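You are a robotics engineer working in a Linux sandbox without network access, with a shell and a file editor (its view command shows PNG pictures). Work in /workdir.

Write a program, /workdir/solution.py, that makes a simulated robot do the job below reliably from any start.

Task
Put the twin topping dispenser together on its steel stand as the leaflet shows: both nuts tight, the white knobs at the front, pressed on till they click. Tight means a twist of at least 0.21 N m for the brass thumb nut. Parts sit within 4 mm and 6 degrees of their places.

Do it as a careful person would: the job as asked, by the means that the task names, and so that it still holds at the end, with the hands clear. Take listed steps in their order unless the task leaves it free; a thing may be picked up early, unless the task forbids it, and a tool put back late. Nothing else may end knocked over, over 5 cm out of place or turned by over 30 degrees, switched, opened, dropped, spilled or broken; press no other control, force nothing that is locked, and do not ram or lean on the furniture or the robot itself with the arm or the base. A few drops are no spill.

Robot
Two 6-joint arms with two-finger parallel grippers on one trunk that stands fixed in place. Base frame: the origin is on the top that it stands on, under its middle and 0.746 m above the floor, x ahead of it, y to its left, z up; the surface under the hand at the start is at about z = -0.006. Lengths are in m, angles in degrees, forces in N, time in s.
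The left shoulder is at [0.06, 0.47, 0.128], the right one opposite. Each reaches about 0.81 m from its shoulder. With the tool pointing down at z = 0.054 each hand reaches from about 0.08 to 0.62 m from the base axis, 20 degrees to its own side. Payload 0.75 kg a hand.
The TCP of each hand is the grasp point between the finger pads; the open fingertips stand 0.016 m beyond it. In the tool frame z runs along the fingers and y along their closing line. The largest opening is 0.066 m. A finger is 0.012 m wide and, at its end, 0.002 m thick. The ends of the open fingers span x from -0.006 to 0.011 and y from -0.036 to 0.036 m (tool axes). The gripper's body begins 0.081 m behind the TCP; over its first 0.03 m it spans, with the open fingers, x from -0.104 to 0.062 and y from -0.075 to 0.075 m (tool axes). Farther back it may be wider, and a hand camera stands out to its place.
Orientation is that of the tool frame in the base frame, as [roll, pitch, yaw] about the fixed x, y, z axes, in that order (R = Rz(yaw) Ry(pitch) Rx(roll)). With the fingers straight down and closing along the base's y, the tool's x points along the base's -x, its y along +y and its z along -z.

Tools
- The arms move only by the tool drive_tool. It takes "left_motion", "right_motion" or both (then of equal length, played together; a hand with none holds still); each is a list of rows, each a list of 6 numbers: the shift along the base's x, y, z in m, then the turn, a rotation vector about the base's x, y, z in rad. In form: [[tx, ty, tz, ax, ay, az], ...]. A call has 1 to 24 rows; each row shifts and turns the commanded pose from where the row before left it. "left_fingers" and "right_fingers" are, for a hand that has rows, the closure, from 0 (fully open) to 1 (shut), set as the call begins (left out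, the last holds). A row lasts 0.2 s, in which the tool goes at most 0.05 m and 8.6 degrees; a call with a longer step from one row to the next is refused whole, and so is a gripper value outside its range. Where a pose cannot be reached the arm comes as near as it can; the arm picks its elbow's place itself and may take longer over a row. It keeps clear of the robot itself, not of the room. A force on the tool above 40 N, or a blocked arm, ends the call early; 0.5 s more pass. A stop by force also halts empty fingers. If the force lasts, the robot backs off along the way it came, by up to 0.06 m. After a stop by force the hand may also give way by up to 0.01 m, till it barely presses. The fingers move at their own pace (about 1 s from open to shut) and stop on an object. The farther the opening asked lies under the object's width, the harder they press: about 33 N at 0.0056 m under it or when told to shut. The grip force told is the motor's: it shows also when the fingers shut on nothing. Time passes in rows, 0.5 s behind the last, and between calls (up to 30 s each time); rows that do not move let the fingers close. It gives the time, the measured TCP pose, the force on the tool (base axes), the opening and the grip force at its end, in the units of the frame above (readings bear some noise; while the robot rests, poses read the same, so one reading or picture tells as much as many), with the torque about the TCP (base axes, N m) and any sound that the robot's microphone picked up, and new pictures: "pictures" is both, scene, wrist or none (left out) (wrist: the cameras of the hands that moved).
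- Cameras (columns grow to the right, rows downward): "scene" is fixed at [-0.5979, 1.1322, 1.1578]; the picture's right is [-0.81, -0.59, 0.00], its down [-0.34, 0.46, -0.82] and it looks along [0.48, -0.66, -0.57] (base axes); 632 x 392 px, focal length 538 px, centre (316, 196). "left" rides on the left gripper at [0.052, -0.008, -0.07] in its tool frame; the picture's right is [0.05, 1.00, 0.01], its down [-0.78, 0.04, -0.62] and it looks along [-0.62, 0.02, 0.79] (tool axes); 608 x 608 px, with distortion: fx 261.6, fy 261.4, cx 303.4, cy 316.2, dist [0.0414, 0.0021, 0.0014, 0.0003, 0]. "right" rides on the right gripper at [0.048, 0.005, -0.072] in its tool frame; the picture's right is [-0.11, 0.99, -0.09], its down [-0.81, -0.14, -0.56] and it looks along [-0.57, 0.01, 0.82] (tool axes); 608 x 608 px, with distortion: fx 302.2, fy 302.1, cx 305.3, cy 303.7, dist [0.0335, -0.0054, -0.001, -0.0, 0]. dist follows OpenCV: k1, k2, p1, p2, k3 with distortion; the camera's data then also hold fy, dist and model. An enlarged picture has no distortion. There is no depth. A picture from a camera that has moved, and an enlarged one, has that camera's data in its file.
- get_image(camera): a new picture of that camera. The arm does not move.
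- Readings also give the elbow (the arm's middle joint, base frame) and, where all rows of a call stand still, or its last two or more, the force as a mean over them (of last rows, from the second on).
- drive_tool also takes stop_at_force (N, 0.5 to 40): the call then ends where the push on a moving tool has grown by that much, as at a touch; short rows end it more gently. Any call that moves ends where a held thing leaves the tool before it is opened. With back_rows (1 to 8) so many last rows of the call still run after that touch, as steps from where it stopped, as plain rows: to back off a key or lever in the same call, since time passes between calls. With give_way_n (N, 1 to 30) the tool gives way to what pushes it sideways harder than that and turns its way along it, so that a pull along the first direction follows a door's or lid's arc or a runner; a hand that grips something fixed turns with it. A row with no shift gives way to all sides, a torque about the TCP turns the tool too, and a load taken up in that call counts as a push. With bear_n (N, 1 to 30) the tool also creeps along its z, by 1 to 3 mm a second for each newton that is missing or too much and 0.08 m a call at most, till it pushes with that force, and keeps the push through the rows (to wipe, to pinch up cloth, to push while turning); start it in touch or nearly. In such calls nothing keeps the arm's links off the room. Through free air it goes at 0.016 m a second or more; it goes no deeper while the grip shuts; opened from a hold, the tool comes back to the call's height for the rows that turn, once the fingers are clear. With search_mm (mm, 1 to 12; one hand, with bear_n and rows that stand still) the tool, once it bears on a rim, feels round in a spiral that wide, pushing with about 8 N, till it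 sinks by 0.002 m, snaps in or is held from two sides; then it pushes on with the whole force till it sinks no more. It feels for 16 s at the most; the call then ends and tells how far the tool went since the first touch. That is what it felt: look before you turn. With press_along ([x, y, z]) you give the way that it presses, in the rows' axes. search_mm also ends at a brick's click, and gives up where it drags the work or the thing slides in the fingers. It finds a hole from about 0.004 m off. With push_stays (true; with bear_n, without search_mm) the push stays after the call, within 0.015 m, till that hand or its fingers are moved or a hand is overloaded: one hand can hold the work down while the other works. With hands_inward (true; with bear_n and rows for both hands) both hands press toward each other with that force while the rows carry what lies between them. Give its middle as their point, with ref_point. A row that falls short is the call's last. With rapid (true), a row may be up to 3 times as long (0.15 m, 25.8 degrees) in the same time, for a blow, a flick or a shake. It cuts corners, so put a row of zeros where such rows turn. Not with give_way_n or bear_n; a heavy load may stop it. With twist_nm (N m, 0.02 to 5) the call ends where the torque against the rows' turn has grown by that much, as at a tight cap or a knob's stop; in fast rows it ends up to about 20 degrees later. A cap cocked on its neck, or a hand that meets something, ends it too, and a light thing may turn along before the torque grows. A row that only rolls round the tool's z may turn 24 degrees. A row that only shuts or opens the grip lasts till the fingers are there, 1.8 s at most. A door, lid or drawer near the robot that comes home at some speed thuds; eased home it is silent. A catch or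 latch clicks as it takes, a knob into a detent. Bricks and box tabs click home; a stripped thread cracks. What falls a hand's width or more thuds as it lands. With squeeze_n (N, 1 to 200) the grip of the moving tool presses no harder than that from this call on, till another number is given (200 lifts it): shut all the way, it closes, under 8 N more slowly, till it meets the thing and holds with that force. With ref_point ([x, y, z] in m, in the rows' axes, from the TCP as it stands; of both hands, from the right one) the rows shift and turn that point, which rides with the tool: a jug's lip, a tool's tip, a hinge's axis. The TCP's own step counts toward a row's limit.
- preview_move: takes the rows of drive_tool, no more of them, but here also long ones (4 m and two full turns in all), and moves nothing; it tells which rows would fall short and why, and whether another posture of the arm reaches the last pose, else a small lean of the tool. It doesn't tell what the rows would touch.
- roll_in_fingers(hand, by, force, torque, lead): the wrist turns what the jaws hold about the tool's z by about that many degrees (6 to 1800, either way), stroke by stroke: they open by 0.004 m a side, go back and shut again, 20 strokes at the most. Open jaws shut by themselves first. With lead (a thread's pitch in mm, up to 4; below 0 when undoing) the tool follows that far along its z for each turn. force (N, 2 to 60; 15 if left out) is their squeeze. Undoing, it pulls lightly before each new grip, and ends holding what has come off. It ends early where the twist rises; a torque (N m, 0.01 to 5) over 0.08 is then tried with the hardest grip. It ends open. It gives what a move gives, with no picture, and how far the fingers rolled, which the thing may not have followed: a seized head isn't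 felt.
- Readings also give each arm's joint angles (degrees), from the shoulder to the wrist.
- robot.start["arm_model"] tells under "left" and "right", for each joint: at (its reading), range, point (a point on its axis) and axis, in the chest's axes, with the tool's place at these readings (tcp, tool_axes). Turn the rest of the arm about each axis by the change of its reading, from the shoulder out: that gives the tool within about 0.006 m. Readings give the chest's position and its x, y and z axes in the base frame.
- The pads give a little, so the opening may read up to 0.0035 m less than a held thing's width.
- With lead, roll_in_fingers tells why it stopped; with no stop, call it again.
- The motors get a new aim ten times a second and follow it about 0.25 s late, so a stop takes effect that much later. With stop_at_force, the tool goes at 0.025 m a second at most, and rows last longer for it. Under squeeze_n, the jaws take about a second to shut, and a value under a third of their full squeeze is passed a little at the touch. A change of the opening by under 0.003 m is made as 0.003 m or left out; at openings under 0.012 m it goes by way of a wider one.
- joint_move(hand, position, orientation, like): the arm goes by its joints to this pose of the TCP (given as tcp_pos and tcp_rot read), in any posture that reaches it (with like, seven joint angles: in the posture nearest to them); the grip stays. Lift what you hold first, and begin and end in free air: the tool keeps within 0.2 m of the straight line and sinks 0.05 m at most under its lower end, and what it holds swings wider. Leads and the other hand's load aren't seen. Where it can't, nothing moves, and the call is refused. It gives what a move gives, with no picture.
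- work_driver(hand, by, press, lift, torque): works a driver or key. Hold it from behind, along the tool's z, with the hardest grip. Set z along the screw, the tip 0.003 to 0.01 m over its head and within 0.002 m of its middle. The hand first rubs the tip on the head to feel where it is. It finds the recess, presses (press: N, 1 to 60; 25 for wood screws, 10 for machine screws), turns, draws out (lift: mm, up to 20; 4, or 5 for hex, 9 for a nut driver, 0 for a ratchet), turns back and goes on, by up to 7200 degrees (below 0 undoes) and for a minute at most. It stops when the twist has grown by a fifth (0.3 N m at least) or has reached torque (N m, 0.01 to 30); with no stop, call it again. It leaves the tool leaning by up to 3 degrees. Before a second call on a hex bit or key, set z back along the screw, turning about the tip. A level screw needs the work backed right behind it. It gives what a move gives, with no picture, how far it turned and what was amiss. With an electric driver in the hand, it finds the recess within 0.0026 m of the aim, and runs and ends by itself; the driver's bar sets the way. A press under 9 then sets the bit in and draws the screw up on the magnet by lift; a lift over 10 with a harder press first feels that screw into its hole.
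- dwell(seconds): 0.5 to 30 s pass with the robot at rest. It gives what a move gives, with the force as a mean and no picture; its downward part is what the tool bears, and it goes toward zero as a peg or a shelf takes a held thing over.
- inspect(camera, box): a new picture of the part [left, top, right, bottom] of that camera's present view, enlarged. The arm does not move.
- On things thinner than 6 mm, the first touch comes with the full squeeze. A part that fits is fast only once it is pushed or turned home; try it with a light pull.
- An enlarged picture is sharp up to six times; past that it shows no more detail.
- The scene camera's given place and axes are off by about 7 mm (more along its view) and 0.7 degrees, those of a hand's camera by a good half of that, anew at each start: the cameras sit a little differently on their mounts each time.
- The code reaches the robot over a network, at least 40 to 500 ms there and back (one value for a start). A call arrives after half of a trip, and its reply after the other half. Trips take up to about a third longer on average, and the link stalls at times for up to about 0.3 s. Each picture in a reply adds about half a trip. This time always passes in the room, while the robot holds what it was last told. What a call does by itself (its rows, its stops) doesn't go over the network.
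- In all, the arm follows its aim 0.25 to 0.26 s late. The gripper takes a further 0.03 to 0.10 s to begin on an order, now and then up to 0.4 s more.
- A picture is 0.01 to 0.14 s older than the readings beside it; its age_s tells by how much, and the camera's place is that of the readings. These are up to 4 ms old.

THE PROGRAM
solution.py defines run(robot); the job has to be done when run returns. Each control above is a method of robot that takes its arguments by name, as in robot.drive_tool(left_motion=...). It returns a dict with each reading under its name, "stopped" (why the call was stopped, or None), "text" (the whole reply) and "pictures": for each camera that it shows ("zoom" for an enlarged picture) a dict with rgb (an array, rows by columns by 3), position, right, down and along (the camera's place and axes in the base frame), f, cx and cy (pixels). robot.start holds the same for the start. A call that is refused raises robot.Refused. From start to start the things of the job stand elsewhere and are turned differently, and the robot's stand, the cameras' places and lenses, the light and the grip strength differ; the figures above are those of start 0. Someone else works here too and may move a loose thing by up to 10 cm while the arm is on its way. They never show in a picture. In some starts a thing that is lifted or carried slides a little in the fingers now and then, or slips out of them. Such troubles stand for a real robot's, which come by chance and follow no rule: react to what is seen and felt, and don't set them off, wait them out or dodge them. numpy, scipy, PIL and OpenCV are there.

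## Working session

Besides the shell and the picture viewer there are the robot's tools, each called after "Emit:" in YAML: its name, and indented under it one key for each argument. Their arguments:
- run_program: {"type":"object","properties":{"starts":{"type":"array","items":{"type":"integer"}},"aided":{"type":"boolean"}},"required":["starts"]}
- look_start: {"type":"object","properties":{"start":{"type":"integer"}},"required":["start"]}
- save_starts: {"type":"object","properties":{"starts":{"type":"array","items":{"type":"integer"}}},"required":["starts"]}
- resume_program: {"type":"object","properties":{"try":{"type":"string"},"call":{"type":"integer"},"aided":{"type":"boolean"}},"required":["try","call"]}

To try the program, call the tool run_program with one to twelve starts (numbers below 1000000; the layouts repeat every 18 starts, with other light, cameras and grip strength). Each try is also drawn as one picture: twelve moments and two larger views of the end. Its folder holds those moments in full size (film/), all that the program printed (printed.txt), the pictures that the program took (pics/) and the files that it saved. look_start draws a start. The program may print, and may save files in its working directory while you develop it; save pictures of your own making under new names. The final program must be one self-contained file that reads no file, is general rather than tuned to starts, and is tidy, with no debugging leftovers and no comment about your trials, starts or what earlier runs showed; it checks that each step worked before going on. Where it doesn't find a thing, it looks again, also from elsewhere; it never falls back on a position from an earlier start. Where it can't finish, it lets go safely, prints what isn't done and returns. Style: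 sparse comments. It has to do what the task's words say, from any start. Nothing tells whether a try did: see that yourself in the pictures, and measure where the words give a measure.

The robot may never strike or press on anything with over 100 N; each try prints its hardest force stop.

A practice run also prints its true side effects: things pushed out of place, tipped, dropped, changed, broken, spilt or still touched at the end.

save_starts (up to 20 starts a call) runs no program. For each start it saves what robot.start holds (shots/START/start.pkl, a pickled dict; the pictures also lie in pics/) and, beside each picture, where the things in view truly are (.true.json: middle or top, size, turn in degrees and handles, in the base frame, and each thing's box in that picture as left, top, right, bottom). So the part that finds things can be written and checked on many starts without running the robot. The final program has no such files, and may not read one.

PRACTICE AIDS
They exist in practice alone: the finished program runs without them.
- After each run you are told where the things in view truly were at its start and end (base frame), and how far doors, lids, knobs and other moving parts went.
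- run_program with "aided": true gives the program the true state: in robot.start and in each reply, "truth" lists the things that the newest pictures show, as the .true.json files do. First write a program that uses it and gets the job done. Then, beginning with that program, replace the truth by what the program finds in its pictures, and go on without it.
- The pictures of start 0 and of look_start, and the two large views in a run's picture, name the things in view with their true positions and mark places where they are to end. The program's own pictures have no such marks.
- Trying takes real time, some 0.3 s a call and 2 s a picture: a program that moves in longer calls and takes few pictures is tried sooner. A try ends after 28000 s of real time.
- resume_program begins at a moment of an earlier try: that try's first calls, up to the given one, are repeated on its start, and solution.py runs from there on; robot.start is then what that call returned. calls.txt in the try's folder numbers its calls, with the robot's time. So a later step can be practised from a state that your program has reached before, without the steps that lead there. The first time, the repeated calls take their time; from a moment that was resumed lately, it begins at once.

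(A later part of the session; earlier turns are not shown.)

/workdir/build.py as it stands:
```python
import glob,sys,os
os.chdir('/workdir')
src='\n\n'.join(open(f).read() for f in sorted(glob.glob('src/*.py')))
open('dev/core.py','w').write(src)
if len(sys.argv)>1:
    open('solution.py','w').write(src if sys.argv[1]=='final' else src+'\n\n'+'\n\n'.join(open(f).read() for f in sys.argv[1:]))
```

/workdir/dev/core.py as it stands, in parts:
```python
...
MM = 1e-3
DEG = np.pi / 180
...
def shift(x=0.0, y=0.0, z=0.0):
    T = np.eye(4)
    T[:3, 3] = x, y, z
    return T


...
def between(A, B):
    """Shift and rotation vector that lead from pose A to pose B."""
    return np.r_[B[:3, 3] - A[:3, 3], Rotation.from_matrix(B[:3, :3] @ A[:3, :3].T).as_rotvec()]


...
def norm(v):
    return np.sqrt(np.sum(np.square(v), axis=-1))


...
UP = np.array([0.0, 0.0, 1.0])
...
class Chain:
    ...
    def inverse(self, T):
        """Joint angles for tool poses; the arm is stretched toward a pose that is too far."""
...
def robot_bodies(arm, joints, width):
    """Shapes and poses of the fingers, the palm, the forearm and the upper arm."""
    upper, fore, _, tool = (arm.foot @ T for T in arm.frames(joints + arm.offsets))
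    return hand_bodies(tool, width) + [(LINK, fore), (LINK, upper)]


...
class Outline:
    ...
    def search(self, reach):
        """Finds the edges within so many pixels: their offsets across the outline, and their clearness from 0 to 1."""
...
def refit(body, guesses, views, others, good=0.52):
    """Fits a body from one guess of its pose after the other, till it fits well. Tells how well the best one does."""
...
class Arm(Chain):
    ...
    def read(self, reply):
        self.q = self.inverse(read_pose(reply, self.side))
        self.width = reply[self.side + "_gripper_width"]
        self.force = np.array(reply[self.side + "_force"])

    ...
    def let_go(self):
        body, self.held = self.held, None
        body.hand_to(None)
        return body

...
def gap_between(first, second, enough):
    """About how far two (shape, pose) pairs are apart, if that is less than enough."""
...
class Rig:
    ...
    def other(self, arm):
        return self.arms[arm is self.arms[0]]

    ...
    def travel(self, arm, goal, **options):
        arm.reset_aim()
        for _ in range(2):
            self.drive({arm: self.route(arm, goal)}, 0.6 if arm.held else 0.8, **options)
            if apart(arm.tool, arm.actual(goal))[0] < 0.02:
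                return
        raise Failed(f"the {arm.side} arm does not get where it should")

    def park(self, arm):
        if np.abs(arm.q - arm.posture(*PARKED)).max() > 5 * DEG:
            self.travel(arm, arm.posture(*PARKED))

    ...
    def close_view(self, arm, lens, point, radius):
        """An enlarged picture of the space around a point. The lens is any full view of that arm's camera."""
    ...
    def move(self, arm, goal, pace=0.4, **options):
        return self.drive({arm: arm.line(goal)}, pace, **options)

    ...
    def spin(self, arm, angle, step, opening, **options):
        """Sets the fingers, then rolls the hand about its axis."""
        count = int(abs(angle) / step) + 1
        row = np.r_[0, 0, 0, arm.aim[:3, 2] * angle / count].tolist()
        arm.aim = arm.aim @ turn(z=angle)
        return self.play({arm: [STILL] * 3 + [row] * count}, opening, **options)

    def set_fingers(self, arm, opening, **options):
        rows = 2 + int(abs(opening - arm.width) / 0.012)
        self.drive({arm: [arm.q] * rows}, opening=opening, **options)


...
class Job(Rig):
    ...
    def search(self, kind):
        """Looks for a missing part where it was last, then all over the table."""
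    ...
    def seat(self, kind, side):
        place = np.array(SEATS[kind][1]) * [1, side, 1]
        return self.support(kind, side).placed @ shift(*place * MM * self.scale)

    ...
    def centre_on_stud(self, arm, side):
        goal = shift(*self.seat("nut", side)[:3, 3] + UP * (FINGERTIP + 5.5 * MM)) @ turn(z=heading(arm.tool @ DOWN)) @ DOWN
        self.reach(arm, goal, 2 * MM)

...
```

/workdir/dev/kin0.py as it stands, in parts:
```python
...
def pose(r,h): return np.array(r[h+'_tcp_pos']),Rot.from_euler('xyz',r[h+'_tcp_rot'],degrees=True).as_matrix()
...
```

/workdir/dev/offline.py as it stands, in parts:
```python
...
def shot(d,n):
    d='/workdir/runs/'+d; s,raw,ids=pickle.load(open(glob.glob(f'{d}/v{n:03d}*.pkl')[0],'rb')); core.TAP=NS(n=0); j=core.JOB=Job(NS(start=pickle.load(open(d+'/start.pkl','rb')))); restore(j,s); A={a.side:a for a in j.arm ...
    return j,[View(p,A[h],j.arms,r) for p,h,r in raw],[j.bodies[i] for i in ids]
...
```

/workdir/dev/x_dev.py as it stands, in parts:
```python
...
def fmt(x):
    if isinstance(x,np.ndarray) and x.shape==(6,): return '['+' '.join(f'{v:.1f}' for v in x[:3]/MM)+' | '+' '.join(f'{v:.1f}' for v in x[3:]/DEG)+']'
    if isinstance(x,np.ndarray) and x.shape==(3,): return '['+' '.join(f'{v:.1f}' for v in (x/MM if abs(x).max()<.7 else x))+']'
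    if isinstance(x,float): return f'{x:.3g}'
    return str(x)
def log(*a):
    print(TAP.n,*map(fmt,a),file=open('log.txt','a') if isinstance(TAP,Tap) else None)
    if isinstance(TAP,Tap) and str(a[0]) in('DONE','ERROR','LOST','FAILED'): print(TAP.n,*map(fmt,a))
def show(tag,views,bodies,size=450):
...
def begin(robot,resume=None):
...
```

View /tmp/m.png

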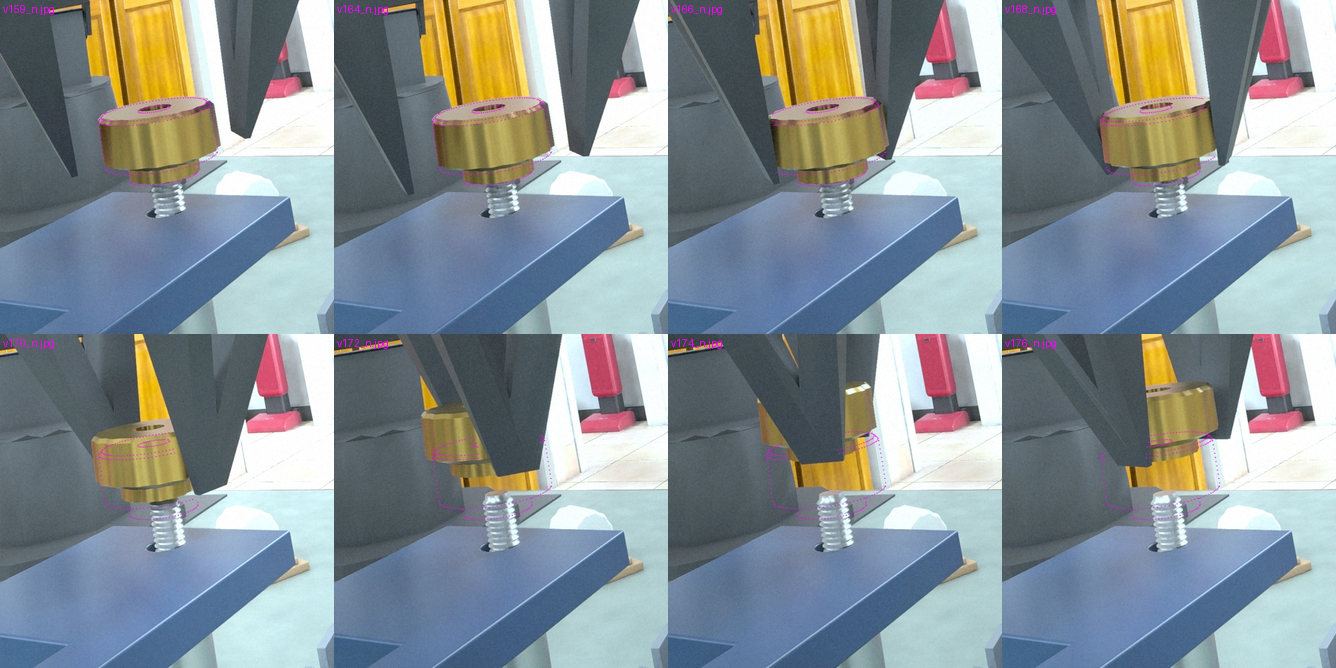

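```bash
cd /workdir; python3 - <<'E'
import sys,re; sys.path.insert(0,'/workdir/dev')
from offline import *
def gaps(j,a):
    o=j.other(a); out=[]
    for r in range(-150,151,30):
        q=a.q.copy(); q[5]=r*DEG
        out.append(round(1e3*min(gap_between(x,y,.2) for x in robot_bodies(a,q,.03)[:3] for y in robot_bodies(o,o.q,o.width))))
    return out
j,V,B=shot('050_start12',164); print(gaps(j,j.arms[0]))
for f in sorted(glob.glob('runs/037_start*/log.txt')):
    L=open(f).read().split('\n')
    for i,l in enumerate(L):
        if ' stroke 0 ' in l:
            n=[int(x.split()[0]) for x in L[:i] if ' measure ' in x][-1]
            z=[re.search(r'\[(.*)\]',x)[1].split()[2] for x in L[i:i+28] if ' stroke ' in x][:8]
            j,V,B=shot(f[5:-8],n); a=[a for a in j.arms if a.held][0]
            print(f[5:-8],a.side,(a.q/DEG).round(),gaps(j,a),' '.join(z))
E
```

```text
[49, 45, 42, 43, 34, 31, 38, 38, 42, 40, 39]
037_start10 left [-48.  24.  74.  -0.  83.   9.] [58, 54, 53, 52, 36, 37, 43, 47, 53, 48, 48] 21.4 21.5 21.2 22.1 21.5 20.7 20.2 20.6
037_start10 right [47. 20. 79. -1. 79.  4.] [33, 33, 34, 48, 48, 49, 54, 54, 54, 48, 48] 16.2 17.8 22.6 16.1 16.1 16.9 20.3 17.9
037_start11 right [52. 40. 45.  4. 95.  3.] [33, 33, 36, 46, 49, 48, 54, 55, 55, 51, 49] 29.2 24.9 22.2 25.1 26.0 25.9 20.0 22.0
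037_start11 left [-41.   6.  99.  -2.  75.  10.] [48, 51, 53, 56, 45, 46, 48, 41, 42, 36, 39] 21.0 20.9 21.2 20.8 20.9 20.8 20.5 23.3
037_start12 left [-49.  32.  62.  -2.  88.  -2.] [49, 42, 39, 43, 29, 26, 33, 34, 39, 39, 36] 33.6
037_start4 right [ 55.  45.  38. -11. 102.  -7.] [43, 35, 35, 39, 24, 23, 25, 36, 35, 37, 41] 23.2 15.5 19.9 18.7 18.1 17.9 18.9 19.9
037_start4 left [-40.  14.  88.   1.  78.  -3.] [48, 49, 53, 53, 48, 47, 48, 34, 34, 35, 48] 21.9 23.8 22.3 22.2 22.1 21.4 21.6 21.1
037_start8 left [-51.  33.  58.   2.  89.   2.] [62, 59, 56, 57, 44, 40, 41, 53, 56, 57, 56] 27.9 22.3 15.6 23.7 17.0 25.5 22.6 20.5
037_start8 right [40. 21. 79.  3. 83.  0.] [41, 38, 44, 41, 50, 51, 46, 57, 57, 53, 50] 21.5 25.7 21.0 19.6 25.5 18.3 17.8 23.2
037_start9 left [-56.  23.  76.   0.  82.   6.] [90, 84, 84, 84, 61, 66, 63, 85, 85, 80, 96] 21.3 22.8 22.7 18.3 21.0 20.2 21.2 22.0
037_start9 right [50.  7. 99.  5. 77. -3.] [39, 44, 40, 40, 33, 28, 28, 45, 40, 44, 49] 21.3 21.9 22.7 20.2 19.5 19.2 21.5 23.0
```

```bash
cd /workdir; cat > dev/x_nut.py <<'E'
RESUME=('037_start12',157); SIDE=1
def run(robot):
    job=begin(robot,RESUME); arm=job.arms[0]; w=job.arms[1]; nut=arm.held; opening=arm.width+.02
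    arm.let_go(); job.set_fingers(arm,opening); seat=job.seat('nut',SIDE)
    def sweep(tag,**k):
        job.centre_on_stud(arm,SIDE); Z=[between(seat,arm.tool)[2]/MM]
        for a in (50,50,50,-75,-75,-75,-75,75,75):
            job.spin(arm,a*DEG,15.1*DEG,opening,**k); Z.append(between(seat,arm.tool)[2]/MM)
        print(tag,np.round(Z,1))
    sweep('plain'); sweep('twist',twist_nm=.5); sweep('plain'); job.park(w); sweep('parked plain'); sweep('parked twist',twist_nm=.5)
E
python3 build.py dev/x_dev.py dev/x_nut.py
```

```text
(no output)
```

Emit:
resume_program:
  try: "037_start12"
  call: 157

```text
start 12: the program ran to its end; ended at 403 s after 57 calls; force stops 0; side effects: the hand isn't clear of topping nut0; picture: runs/051_start12/film.png
truly, at the start (base frame, m): spill dish middle [0.254, -0.467, 0.008], turned -11.0 degrees; dispenser bridge middle [0.229, 0.038, 0.014], turned -91.0 degrees; topping chute middle [0.521, 0.173, 0.024], turned -36.0 degrees; paddle wheel middle [0.487, 0.305, 0.018], turned -65.0 degrees; topping hopper middle [0.409, 0.455, 0.058], turned 23.0 degrees; hopper lid middle [0.591, 0.297, 0.012], turned -19.0 degrees; topping chute middle [0.405, 0.172, 0.024], turned -87.0 degrees; paddle wheel middle [0.438, -0.388, 0.018], turned -97.0 degrees; topping hopper middle [0.408, -0.242, 0.058], turned -3.0 degrees; hopper lid middle [0.228, -0.279, 0.012], turned 128.0 degrees; brass thumb nut middle [0.336, 0.273, 0.006], turned 115.0 degrees; paddle knob middle [0.266, 0.394, 0.02], turned 60.0 degrees; brass thumb nut middle [0.334, -0.249, 0.006], turned -82.0 degrees; paddle knob middle [0.228, 0.327, 0.02], turned -32.0 degrees; dispenser stand middle [0.376, -0.027, 0.058], turned -96.0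 degrees; bridge rest middle [0.239, 0.055, 0.005], turned -115.0 degrees
truly, at the end (base frame, m): spill dish middle [0.376, -0.026, 0.021], turned 84.0 degrees; dispenser bridge middle [0.375, -0.028, 0.101], turned -96.0 degrees; topping chute middle [0.521, 0.173, 0.024], turned -36.0 degrees; topping hopper middle [0.409, 0.455, 0.058], turned 23.0 degrees; hopper lid middle [0.591, 0.297, 0.012], turned -19.0 degrees; topping chute middle [0.405, 0.172, 0.024], turned -87.0 degrees; paddle wheel middle [0.438, -0.388, 0.018], turned -97.0 degrees; topping hopper middle [0.408, -0.242, 0.058], turned -3.0 degrees; hopper lid middle [0.228, -0.279, 0.012], turned 128.0 degrees; brass thumb nut middle [0.387, 0.09, 0.12], turned 114.0 degrees; paddle knob middle [0.266, 0.394, 0.02], turned 60.0 degrees; brass thumb nut middle [0.334, -0.249, 0.006], turned -82.0 degrees; paddle knob middle [0.228, 0.327, 0.02], turned -32.0 degrees; dispenser stand middle [0.376, -0.027, 0.058], turned -95.0 degrees; bridge rest middle [0.239, 0.055, 0.005], turned -115.0 degrees; knob rest middle [0.247, 0.36, 0.003], turned -120.0 degrees
plain [19.7 20.6 21.7 21.9 22.  22.9 22.8 22.9 22.9 21.9]
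twist [22.  21.9 24.  25.1 25.2 24.1 22.7 24.1 25.9 23. ]
plain [23.  23.  23.2 24.3 24.3 24.4 24.2 26.1 24.9 24.6]
parked plain [19.7 19.6 21.9 21.5 21.4 19.1 20.9 21.6 20.4 19.7]
parked twist [19.8 19.8 19.5 19.5 19.8 19.8 19.8 22.  20.9 19.3]
```

```bash
cd /workdir; cat > dev/x_nut.py <<'E'
RESUME=('037_start12',157); SIDE=1
def run(robot):
    job=begin(robot,RESUME); arm=job.arms[0]; w=job.arms[1]; nut=arm.held; opening=arm.width+.016
    arm.let_go(); job.set_fingers(arm,opening); seat=job.seat('nut',SIDE)
    def pic(): show('n',[job.close_view(w,job.lenses[w],seat[:3,3]+UP*.01,.04)],[nut])
    def sweep(tag,**k):
        job.centre_on_stud(arm,SIDE); Z=[between(seat,arm.tool)[2]/MM]; L=[]
        for a in (50,50,50):
            s=job.spin(arm,a*DEG,15.1*DEG,0,squeeze_n=11,**k); Z.append(between(seat,arm.tool)[2]/MM); L.append(norm(between(seat,arm.tool)[:2])/MM)
            if s: print(s)
        print(tag,np.round(Z,1),np.round(L,1),arm.width); job.spin(arm,-150*DEG,22*DEG,opening); pic()
    for k in range(3): sweep('plain')
    for k in range(3): sweep('twist',twist_nm=.12)
    for k in range(3): sweep('bear',twist_nm=.12,bear_n=1)
    for k in range(2): sweep('plain')
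E
python3 build.py dev/x_dev.py dev/x_nut.py
```

```text
(no output)
```

Emit:
resume_program:
  try: "037_start12"
  call: 157

```text
start 12: the program ran to its end; ended at 428 s after 77 calls; force stops 0; side effects: the hand isn't clear of topping nut0; picture: runs/052_start12/film.png
truly, at the start (base frame, m): spill dish middle [0.254, -0.467, 0.008], turned -11.0 degrees; dispenser bridge middle [0.229, 0.038, 0.014], turned -91.0 degrees; topping chute middle [0.521, 0.173, 0.024], turned -36.0 degrees; paddle wheel middle [0.487, 0.305, 0.018], turned -65.0 degrees; topping hopper middle [0.409, 0.455, 0.058], turned 23.0 degrees; hopper lid middle [0.591, 0.297, 0.012], turned -19.0 degrees; topping chute middle [0.405, 0.172, 0.024], turned -87.0 degrees; paddle wheel middle [0.438, -0.388, 0.018], turned -97.0 degrees; topping hopper middle [0.408, -0.242, 0.058], turned -3.0 degrees; hopper lid middle [0.228, -0.279, 0.012], turned 128.0 degrees; brass thumb nut middle [0.336, 0.273, 0.006], turned 115.0 degrees; paddle knob middle [0.266, 0.394, 0.02], turned 60.0 degrees; brass thumb nut middle [0.334, -0.249, 0.006], turned -82.0 degrees; paddle knob middle [0.228, 0.327, 0.02], turned -32.0 degrees; dispenser stand middle [0.376, -0.027, 0.058], turned -96.0 degrees; bridge rest middle [0.239, 0.055, 0.005], turned -115.0 degrees
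truly, at the end (base frame, m): spill dish middle [0.377, -0.026, 0.021], turned 84.0 degrees; dispenser bridge middle [0.376, -0.026, 0.101], turned -95.0 degrees; topping chute middle [0.521, 0.173, 0.024], turned -36.0 degrees; paddle wheel middle [0.487, 0.305, 0.018], turned -65.0 degrees; topping hopper middle [0.409, 0.455, 0.058], turned 23.0 degrees; hopper lid middle [0.591, 0.297, 0.012], turned -19.0 degrees; topping chute middle [0.405, 0.172, 0.024], turned -87.0 degrees; paddle wheel middle [0.438, -0.388, 0.018], turned -97.0 degrees; topping hopper middle [0.408, -0.242, 0.058], turned -3.0 degrees; hopper lid middle [0.228, -0.279, 0.012], turned 128.0 degrees; brass thumb nut middle [0.387, 0.09, 0.115], turned -91.0 degrees; paddle knob middle [0.266, 0.394, 0.02], turned 60.0 degrees; brass thumb nut middle [0.334, -0.249, 0.006], turned -82.0 degrees; paddle knob middle [0.228, 0.327, 0.02], turned -32.0 degrees; dispenser stand middle [0.376, -0.027, 0.058], turned -95.0 degrees; bridge rest middle [0.239, 0.055, 0.005], turned -115.0 degrees
plain [21.3 22.5 26.9 28.6] [1.9 3.2 0.3] 0.0272
plain [21.8 23.1 26.3 26.9] [1.6 1.6 1.4] 0.0269
plain [19.9 22.6 26.3 26.3] [1.8 2.4 2.5] 0.0269
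twist [21.5 24.5 26.5 26.7] [2.1 1.5 0.8] 0.0269
twist [21.4 21.5 26.8 27.1] [1.5 1.6 1.9] 0.0269
twist [21.1 22.  25.7 25.8] [1.3 1.9 2.1] 0.0269
bear [21.7 21.3 21.2 20.8] [1.8 1.9 1.6] 0.0269
bear [21.8 22.6 21.5 20.4] [3.6 4.1 1.6] 0.027
bear [19.6 19.4 19.1 17.3] [1.  1.3 0.8] 0.027
plain [21.8 20.2 19.9 19. ] [0.5 0.5 0.7] 0.027
plain [20.3 20.3 19.9 16.9] [0.3 0.4 1.7] 0.027
```

```bash
cd /workdir; cat runs/052_start12/log.txt | cut -c1-150; python3 - <<'E'
import sys; sys.path.insert(0,'/workdir/dev')
from offline import *
for f in sorted(glob.glob('runs/052_start12/v*.pkl')):
    n=int(f.split('/v')[1][:3]); j,V,B=shot('052_start12',n); a=j.arms[0]; nut=B[0]; s=j.seat('nut',1)
    sc=refit(nut,[shift(z=z*MM)@s for z in (8,5,2)],V,j.bodies)
    print(n,(a.q/DEG).round(1),'aim-q',((a.inverse(a.aim)-a.q)/DEG).round(2),(j.arms[1].q/DEG).round(2),fmt(between(s,a.tool)[:3]),'nut',fmt(between(s,nut.pose)),round(sc,2))
print(j.reply['text'])
E
```

```text
160 trim 0 [0.1 0.0 -0.0] [-0.1 -0.0 -0.2 | -0.3 -0.1 -0.0]
166 trim 1 [-0.5 -0.5 0.1] [0.0 0.8 0.3 | -0.3 0.1 0.2]
175 trim 4 [-1.2 -0.2 0.1] [0.8 1.1 -1.6 | -0.6 -0.1 0.2]
181 trim 1 [0.2 0.3 0.1] [0.1 -0.2 -0.0 | -0.9 0.3 0.3]
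188 trim 2 [-0.6 -0.3 0.1] [0.2 0.7 -0.1 | -0.2 0.1 0.4]
195 trim 2 [0.2 0.3 0.1] [0.1 -0.2 -0.4 | -0.8 0.3 0.2]
201 trim 1 [-0.0 -0.2 0.0] [-0.0 0.3 0.2 | -0.7 0.5 0.1]
209 trim 1 [-0.2 0.7 0.0] [0.7 -0.3 0.3 | -0.3 0.3 0.0]
218 trim 4 [-0.6 1.4 0.0] [1.3 -0.7 -1.9 | -0.1 -0.0 0.0]
224 trim 1 [0.2 0.8 0.1] [0.3 -0.6 0.3 | -0.3 -0.1 0.2]
229 trim 0 [-0.0 0.1 0.0] [0.1 -0.0 -1.2 | 0.1 0.2 0.0]
165 [-48.8  29.3  66.9  -2.1  82.5  -1.4] aim-q [-0.2  -1.04  0.01  0.17  0.01 -0.07] [ 30.57  47.94  47.58  68.15  86.11 -91.28] [1.2 1.8 21.8] nut [-0.9 -0.5 7.3 | -0.5 0.4 -0.0] 0.65
171 [-48.7  29.2  67.2  -2.7  82.3  -1.4] aim-q [-0.32 -0.97 -0.25  0.26  0.22 -0.08] [ 30.57  47.94  47.58  68.15  86.11 -91.28] [0.2 1.3 21.0] nut [-0.8 -0.6 6.8 | -0.8 0.4 -0.0] 0.64
180 [-48.7  29.3  67.   -2.5  82.   -1.1] aim-q [-0.27 -1.04 -0.06  0.24  0.06 -0.32] [ 30.57  47.94  47.58  68.15  86.11 -91.28] [1.8 -0.0 21.4] nut [-1.1 0.2 6.2 | -0.8 0.5 -0.0] 0.64
186 [-48.9  29.7  66.2  -2.9  83.2  -1.1] aim-q [-0.12 -1.45  0.71  0.19 -0.6  -0.36] [ 30.57  47.94  47.58  68.15  86.11 -91.28] [-1.2 -0.9 21.9] nut [-0.8 -0.7 5.9 | 0.1 -1.0 0.0] 0.64
193 [-48.7  29.2  67.1  -2.2  82.5  -1.2] aim-q [-0.31 -0.98 -0.2   0.1   0.13 -0.3 ] [ 30.58  47.96  47.55  68.15  86.11 -91.27] [1.2 2.7 21.2] nut [-0.4 -1.4 5.5 | -1.4 0.7 -0.0] 0.63
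200 [-48.7  29.5  66.7  -2.8  82.4  -1.4] aim-q [-0.26 -1.21  0.23  0.05 -0.02 -0.03] [ 30.58  47.96  47.55  68.15  86.11 -91.27] [0.8 -0.6 21.4] nut [-0.9 -0.3 4.9 | -1.1 1.0 -0.0] 0.65
206 [-49.   29.1  68.6  -3.1  80.   -0.6] aim-q [ 0.01 -0.81 -1.64  0.37  2.96 -0.83] [ 30.58  47.96  47.55  68.15  86.11 -91.27] [-1.6 -3.2 15.2] nut [-0.8 -0.8 4.4 | 0.1 0.1 -0.1] 0.68
214 [-49.   29.7  66.2  -2.4  82.3  -0.7] aim-q [-0.01 -1.5  -0.02  0.1   0.45 -0.16] [ 30.59  47.97  47.5   68.15  86.11 -91.23] [1.3 -3.0 21.6] nut [0.8 -0.4 3.9 | 0.1 -1.1 -0.1] 0.66
223 [-49.1  29.2  66.7  -1.9  82.4  -0.5] aim-q [ 0.06 -0.78 -0.7  -0.1  -0.09 -0.51] [ 30.59  47.97  47.5   68.15  86.11 -91.23] [0.2 -0.9 24.1] nut [-0.1 1.0 3.1 | 0.1 -1.0 -0.1] 0.65
229 [-49.   29.7  66.5  -2.   82.9  -0.1] aim-q [-0.04 -0.97 -0.46  0.02 -0.4  -0.9 ] [ 30.59  47.97  47.5   68.15  86.11 -91.23] [0.1 -0.0 20.3] nut [0.8 -0.5 3.0 | -0.1 -1.3 -0.1] 0.64
234 [-48.9  29.9  66.2  -2.3  83.3   0.1] aim-q [-0.19 -1.1  -0.18  0.32 -0.76 -1.07] [ 30.59  47.97  47.5   68.15  86.11 -91.23] [0.1 0.2 20.7] nut [1.1 -0.9 2.5 | -0.4 -1.2 -0.1] 0.64
time: 427.6
left_tcp_pos: [0.384, 0.0867, 0.1275]
left_tcp_rot: [-177.7, 0.7, 131.3]
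left_force: [-4.5, 4.2, -1.3]
left_ft_torque: [0.06, -0.08, -0.04]
left_gripper_width: 0.0429
left_grasp_force: 0.1
left_joint angles: [48.9, 29.9, 0.0, 66.0, 2.3, 83.4, -0.1]
left_elbow: [0.1921, 0.318, 0.3581]
right_tcp_pos: [0.4547, -0.0219, 0.1809]
right_tcp_rot: [172.4, 67.7, -69.6]
right_force: [-11.3, -7.3, -0.7]
right_ft_torque: [-0.11, 0.01, 0.18]
right_gripper_width: 0.0659
right_grasp_force: 0.0
right_joint angles: [30.6, 48.0, 0.0, 47.4, 68.1, 86.1, -91.2]
right_elbow: [0.286, -0.3361, 0.2838]
left joints allow a turn about the tool's z of: [170.0, -170.0]
chest position: [0.0001, 0.0, 0.128]
chest axes: [[1.0, 0.0, 0.0], [0.0, 1.0, 0.0], [0.0, 0.0, 1.0]]
```

```bash
cd /workdir; cat > dev/x_nut.py <<'E'
RESUME=('037_start12',157); SIDE=1
def run(robot):
    job=begin(robot,RESUME); arm=job.arms[0]; w=job.arms[1]; nut=arm.held; opening=arm.width+.016; q0=w.q
    arm.let_go(); job.set_fingers(arm,opening); seat=job.seat('nut',SIDE)
    def sweep(tag,**k):
        job.centre_on_stud(arm,SIDE); Z=[between(seat,arm.tool)[2]/MM]; L=[]; q=arm.q
        for a in (50,50,50):
            s=job.spin(arm,a*DEG,15.1*DEG,0,squeeze_n=11,**k); Z.append(between(seat,arm.tool)[2]/MM); L.append(norm(between(seat,arm.tool)[:2])/MM)
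            if s: print(s)
        print(tag,np.round(Z,1),np.round(L,1),arm.width,(arm.q-q)[:5]/DEG); job.spin(arm,-150*DEG,22*DEG,opening)
    job.park(w)
    for k in range(3): sweep('parked')
    job.travel(w,q0)
    for k in range(3): sweep('watched')
    job.park(w)
    for k in range(2): sweep('parked')
E
python3 build.py dev/x_dev.py dev/x_nut.py
```

```text
(no output)
```

Emit:
resume_program:
  try: "037_start12"
  call: 157

```text
start 12: the program crashed; ended at 314 s after 11 calls; force stops 0; side effects: the hand isn't clear of topping nut0; picture: runs/053_start12/film.png
truly, at the start (base frame, m): spill dish middle [0.254, -0.467, 0.008], turned -11.0 degrees; dispenser bridge middle [0.229, 0.038, 0.014], turned -91.0 degrees; topping chute middle [0.521, 0.173, 0.024], turned -36.0 degrees; paddle wheel middle [0.487, 0.305, 0.018], turned -65.0 degrees; topping hopper middle [0.409, 0.455, 0.058], turned 23.0 degrees; hopper lid middle [0.591, 0.297, 0.012], turned -19.0 degrees; topping chute middle [0.405, 0.172, 0.024], turned -87.0 degrees; paddle wheel middle [0.438, -0.388, 0.018], turned -97.0 degrees; topping hopper middle [0.408, -0.242, 0.058], turned -3.0 degrees; hopper lid middle [0.228, -0.279, 0.012], turned 128.0 degrees; brass thumb nut middle [0.336, 0.273, 0.006], turned 115.0 degrees; paddle knob middle [0.266, 0.394, 0.02], turned 60.0 degrees; brass thumb nut middle [0.334, -0.249, 0.006], turned -82.0 degrees; paddle knob middle [0.228, 0.327, 0.02], turned -32.0 degrees; dispenser stand middle [0.376, -0.027, 0.058], turned -96.0 degrees; bridge rest middle [0.239, 0.055, 0.005], turned -115.0 degrees
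truly, at the end (base frame, m): spill dish middle [0.379, -0.028, 0.021], turned 84.0 degrees; dispenser bridge middle [0.377, -0.029, 0.101], turned -96.0 degrees; topping chute middle [0.521, 0.173, 0.024], turned -36.0 degrees; paddle wheel middle [0.487, 0.305, 0.018], turned -65.0 degrees; topping hopper middle [0.409, 0.455, 0.058], turned 23.0 degrees; hopper lid middle [0.591, 0.297, 0.012], turned -19.0 degrees; topping chute middle [0.405, 0.172, 0.024], turned -87.0 degrees; paddle wheel middle [0.438, -0.388, 0.018], turned -97.0 degrees; topping hopper middle [0.408, -0.242, 0.058], turned -3.0 degrees; hopper lid middle [0.228, -0.279, 0.012], turned 128.0 degrees; brass thumb nut middle [0.391, 0.088, 0.12], turned -32.0 degrees; paddle knob middle [0.266, 0.394, 0.02], turned 60.0 degrees; brass thumb nut middle [0.334, -0.249, 0.006], turned -82.0 degrees; paddle knob middle [0.228, 0.327, 0.02], turned -32.0 degrees; dispenser stand middle [0.378, -0.029, 0.058], turned -96.0 degrees; bridge rest middle [0.239, 0.055, 0.005], turned -115.0 degrees
stopped in row 6 (left hand): the held thing left the tool; the commanded pose is now the measured one
parked [20.4 20.6 30.2 34. ] [ 3.1 10.8 14.9] 0.0 [ 1.75  0.01 -2.63 -0.03  3.13]
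Traceback (most recent call last):
  File "solution.py", line 2148, in run
    for k in range(3): sweep('parked')
                       ~~~~~^^^^^^^^^^
  File "solution.py", line 2142, in sweep
    job.centre_on_stud(arm,SIDE); Z=[between(seat,arm.tool)[2]/MM]; L=[]; q=arm.q
    ~~~~~~~~~~~~~~~~~~^^^^^^^^^^
  File "solution.py", line 1804, in centre_on_stud
    self.reach(arm, goal, 2 * MM)
    ~~~~~~~~~~^^^^^^^^^^^^^^^^^^^
  File "solution.py", line 1269, in reach
    self.settle(arm, goal, 3.5 * MM, 2)
    ~~~~~~~~~~~^^^^^^^^^^^^^^^^^^^^^^^^
  File "solution.py", line 1253, in settle
    self.move(arm, goal, 0.2)
    ~~~~~~~~~^^^^^^^^^^^^^^^^
  File "solution.py", line 1246, in move
    return self.drive({arm: arm.line(goal)}, pace, **options)
           ~~~~~~~~~~^^^^^^^^^^^^^^^^^^^^^^^^^^^^^^^^^^^^^^^^
  File "solution.py", line 1169, in drive
    raise Failed(f"an arm was stopped on its way: {stopped}")
<run_path>.Failed: an arm was stopped on its way: stopped in row 8 (left hand): the arm was blocked (hand on something outside); the commanded pose is now the measured one
```

```bash
cd /workdir; cat > dev/x_nut.py <<'E'
RESUME=('037_start12',157); SIDE=1
def run(robot):
    job=begin(robot,RESUME); arm=job.arms[0]; w=job.arms[1]; nut=arm.held; opening=arm.width+.016; q0=w.q; seat=job.seat('nut',SIDE)
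    print('nut in tool',fmt(nut.pose[:3,3]),'offsets',arm.offsets/DEG)
    job.move(arm,shift(z=.03)@arm.tool,.1,touching=True)
    def sweep(tag,step,**k):
        T=arm.tool; out=[]
        for a in (50,50,50,-75,-75):
            s=job.spin(arm,a*DEG,step*DEG,0,**k); out.append(fmt(between(T,arm.tool)[:3]))
            if s: print(s)
        print(tag,*out,arm.width)
    sweep('air',15.1,squeeze_n=11); sweep('air',15.1,squeeze_n=11); sweep('air slow',7,squeeze_n=11); sweep('air twist',15.1,squeeze_n=11,twist_nm=.2); sweep('air full',15.1,squeeze_n=200)
E
python3 build.py dev/x_dev.py dev/x_nut.py
```

```text
(no output)
```

Emit:
resume_program:
  try: "037_start12"
  call: 157

```text
start 12: the program ran to its end; ended at 347 s after 26 calls; force stops 0; side effects: topping nut0 is still touched; picture: runs/054_start12/film.png
truly, at the start (base frame, m): spill dish middle [0.254, -0.467, 0.008], turned -11.0 degrees; dispenser bridge middle [0.229, 0.038, 0.014], turned -91.0 degrees; topping chute middle [0.521, 0.173, 0.024], turned -36.0 degrees; paddle wheel middle [0.487, 0.305, 0.018], turned -65.0 degrees; topping hopper middle [0.409, 0.455, 0.058], turned 23.0 degrees; hopper lid middle [0.591, 0.297, 0.012], turned -19.0 degrees; topping chute middle [0.405, 0.172, 0.024], turned -87.0 degrees; paddle wheel middle [0.438, -0.388, 0.018], turned -97.0 degrees; topping hopper middle [0.408, -0.242, 0.058], turned -3.0 degrees; hopper lid middle [0.228, -0.279, 0.012], turned 128.0 degrees; brass thumb nut middle [0.336, 0.273, 0.006], turned 115.0 degrees; paddle knob middle [0.266, 0.394, 0.02], turned 60.0 degrees; brass thumb nut middle [0.334, -0.249, 0.006], turned -82.0 degrees; paddle knob middle [0.228, 0.327, 0.02], turned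 -32.0 degrees; dispenser stand middle [0.376, -0.027, 0.058], turned -96.0 degrees; bridge rest middle [0.239, 0.055, 0.005], turned -115.0 degrees
truly, at the end (base frame, m): spill dish middle [0.376, -0.026, 0.021], turned 84.0 degrees; dispenser bridge middle [0.375, -0.028, 0.101], turned -96.0 degrees; topping chute middle [0.521, 0.173, 0.024], turned -36.0 degrees; paddle wheel middle [0.487, 0.305, 0.018], turned -65.0 degrees; topping hopper middle [0.409, 0.455, 0.058], turned 23.0 degrees; hopper lid middle [0.591, 0.297, 0.012], turned -19.0 degrees; topping chute middle [0.405, 0.172, 0.024], turned -87.0 degrees; paddle wheel middle [0.438, -0.388, 0.018], turned -97.0 degrees; topping hopper middle [0.408, -0.242, 0.058], turned -3.0 degrees; hopper lid middle [0.228, -0.279, 0.012], turned 128.0 degrees; brass thumb nut middle [0.388, 0.09, 0.146], turned 114.0 degrees; paddle knob middle [0.266, 0.394, 0.02], turned 60.0 degrees; brass thumb nut middle [0.334, -0.249, 0.006], turned -82.0 degrees; paddle knob middle [0.228, 0.327, 0.02], turned -32.0 degrees; dispenser stand middle [0.376, -0.027, 0.058], turned -95.0 degrees; bridge rest middle [0.239, 0.055, 0.005], turned -115.0 degrees
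nut in tool [-0.7 -0.2 19.6] offsets [-0.54 -0.49  0.46  2.12  0.78 -2.11]
air [1.0 -0.9 1.4] [0.6 -0.4 0.8] [0.0 -0.4 1.6] [1.2 -1.7 0.8] [1.2 -0.8 -0.3] 0.0269
air [-1.2 1.1 -0.6] [-0.5 -0.2 0.4] [-0.9 0.2 2.6] [-0.6 -0.3 -0.9] [-0.6 0.0 -1.8] 0.0269
air slow [-0.2 -0.1 -2.2] [-1.1 0.5 -0.9] [-0.6 0.4 2.1] [0.3 -0.5 0.2] [1.3 0.2 -2.1] 0.0269
air twist [-1.1 -0.4 -0.2] [-2.1 0.2 1.1] [-2.4 0.5 4.7] [-1.3 -0.8 1.3] [-1.2 0.5 2.5] 0.0269
air full [-0.4 -0.5 1.5] [-0.3 -0.7 1.9] [-0.2 -0.8 2.9] [0.1 -1.2 1.2] [0.3 -0.1 -1.0] 0.0266
```

```bash
cd /workdir && ls && wc -l src/*
```

```text
build.py
dev
pics
runs
shots
solution.py
src
start0
   176 src/10_geom.py
   147 src/20_views.py
   116 src/30_shapes.py
    98 src/32_parts.py
    32 src/35_robot.py
   172 src/40_fit.py
   194 src/45_find.py
   353 src/60_motion.py
   215 src/65_plan.py
   544 src/70_job.py
  2047 total
```

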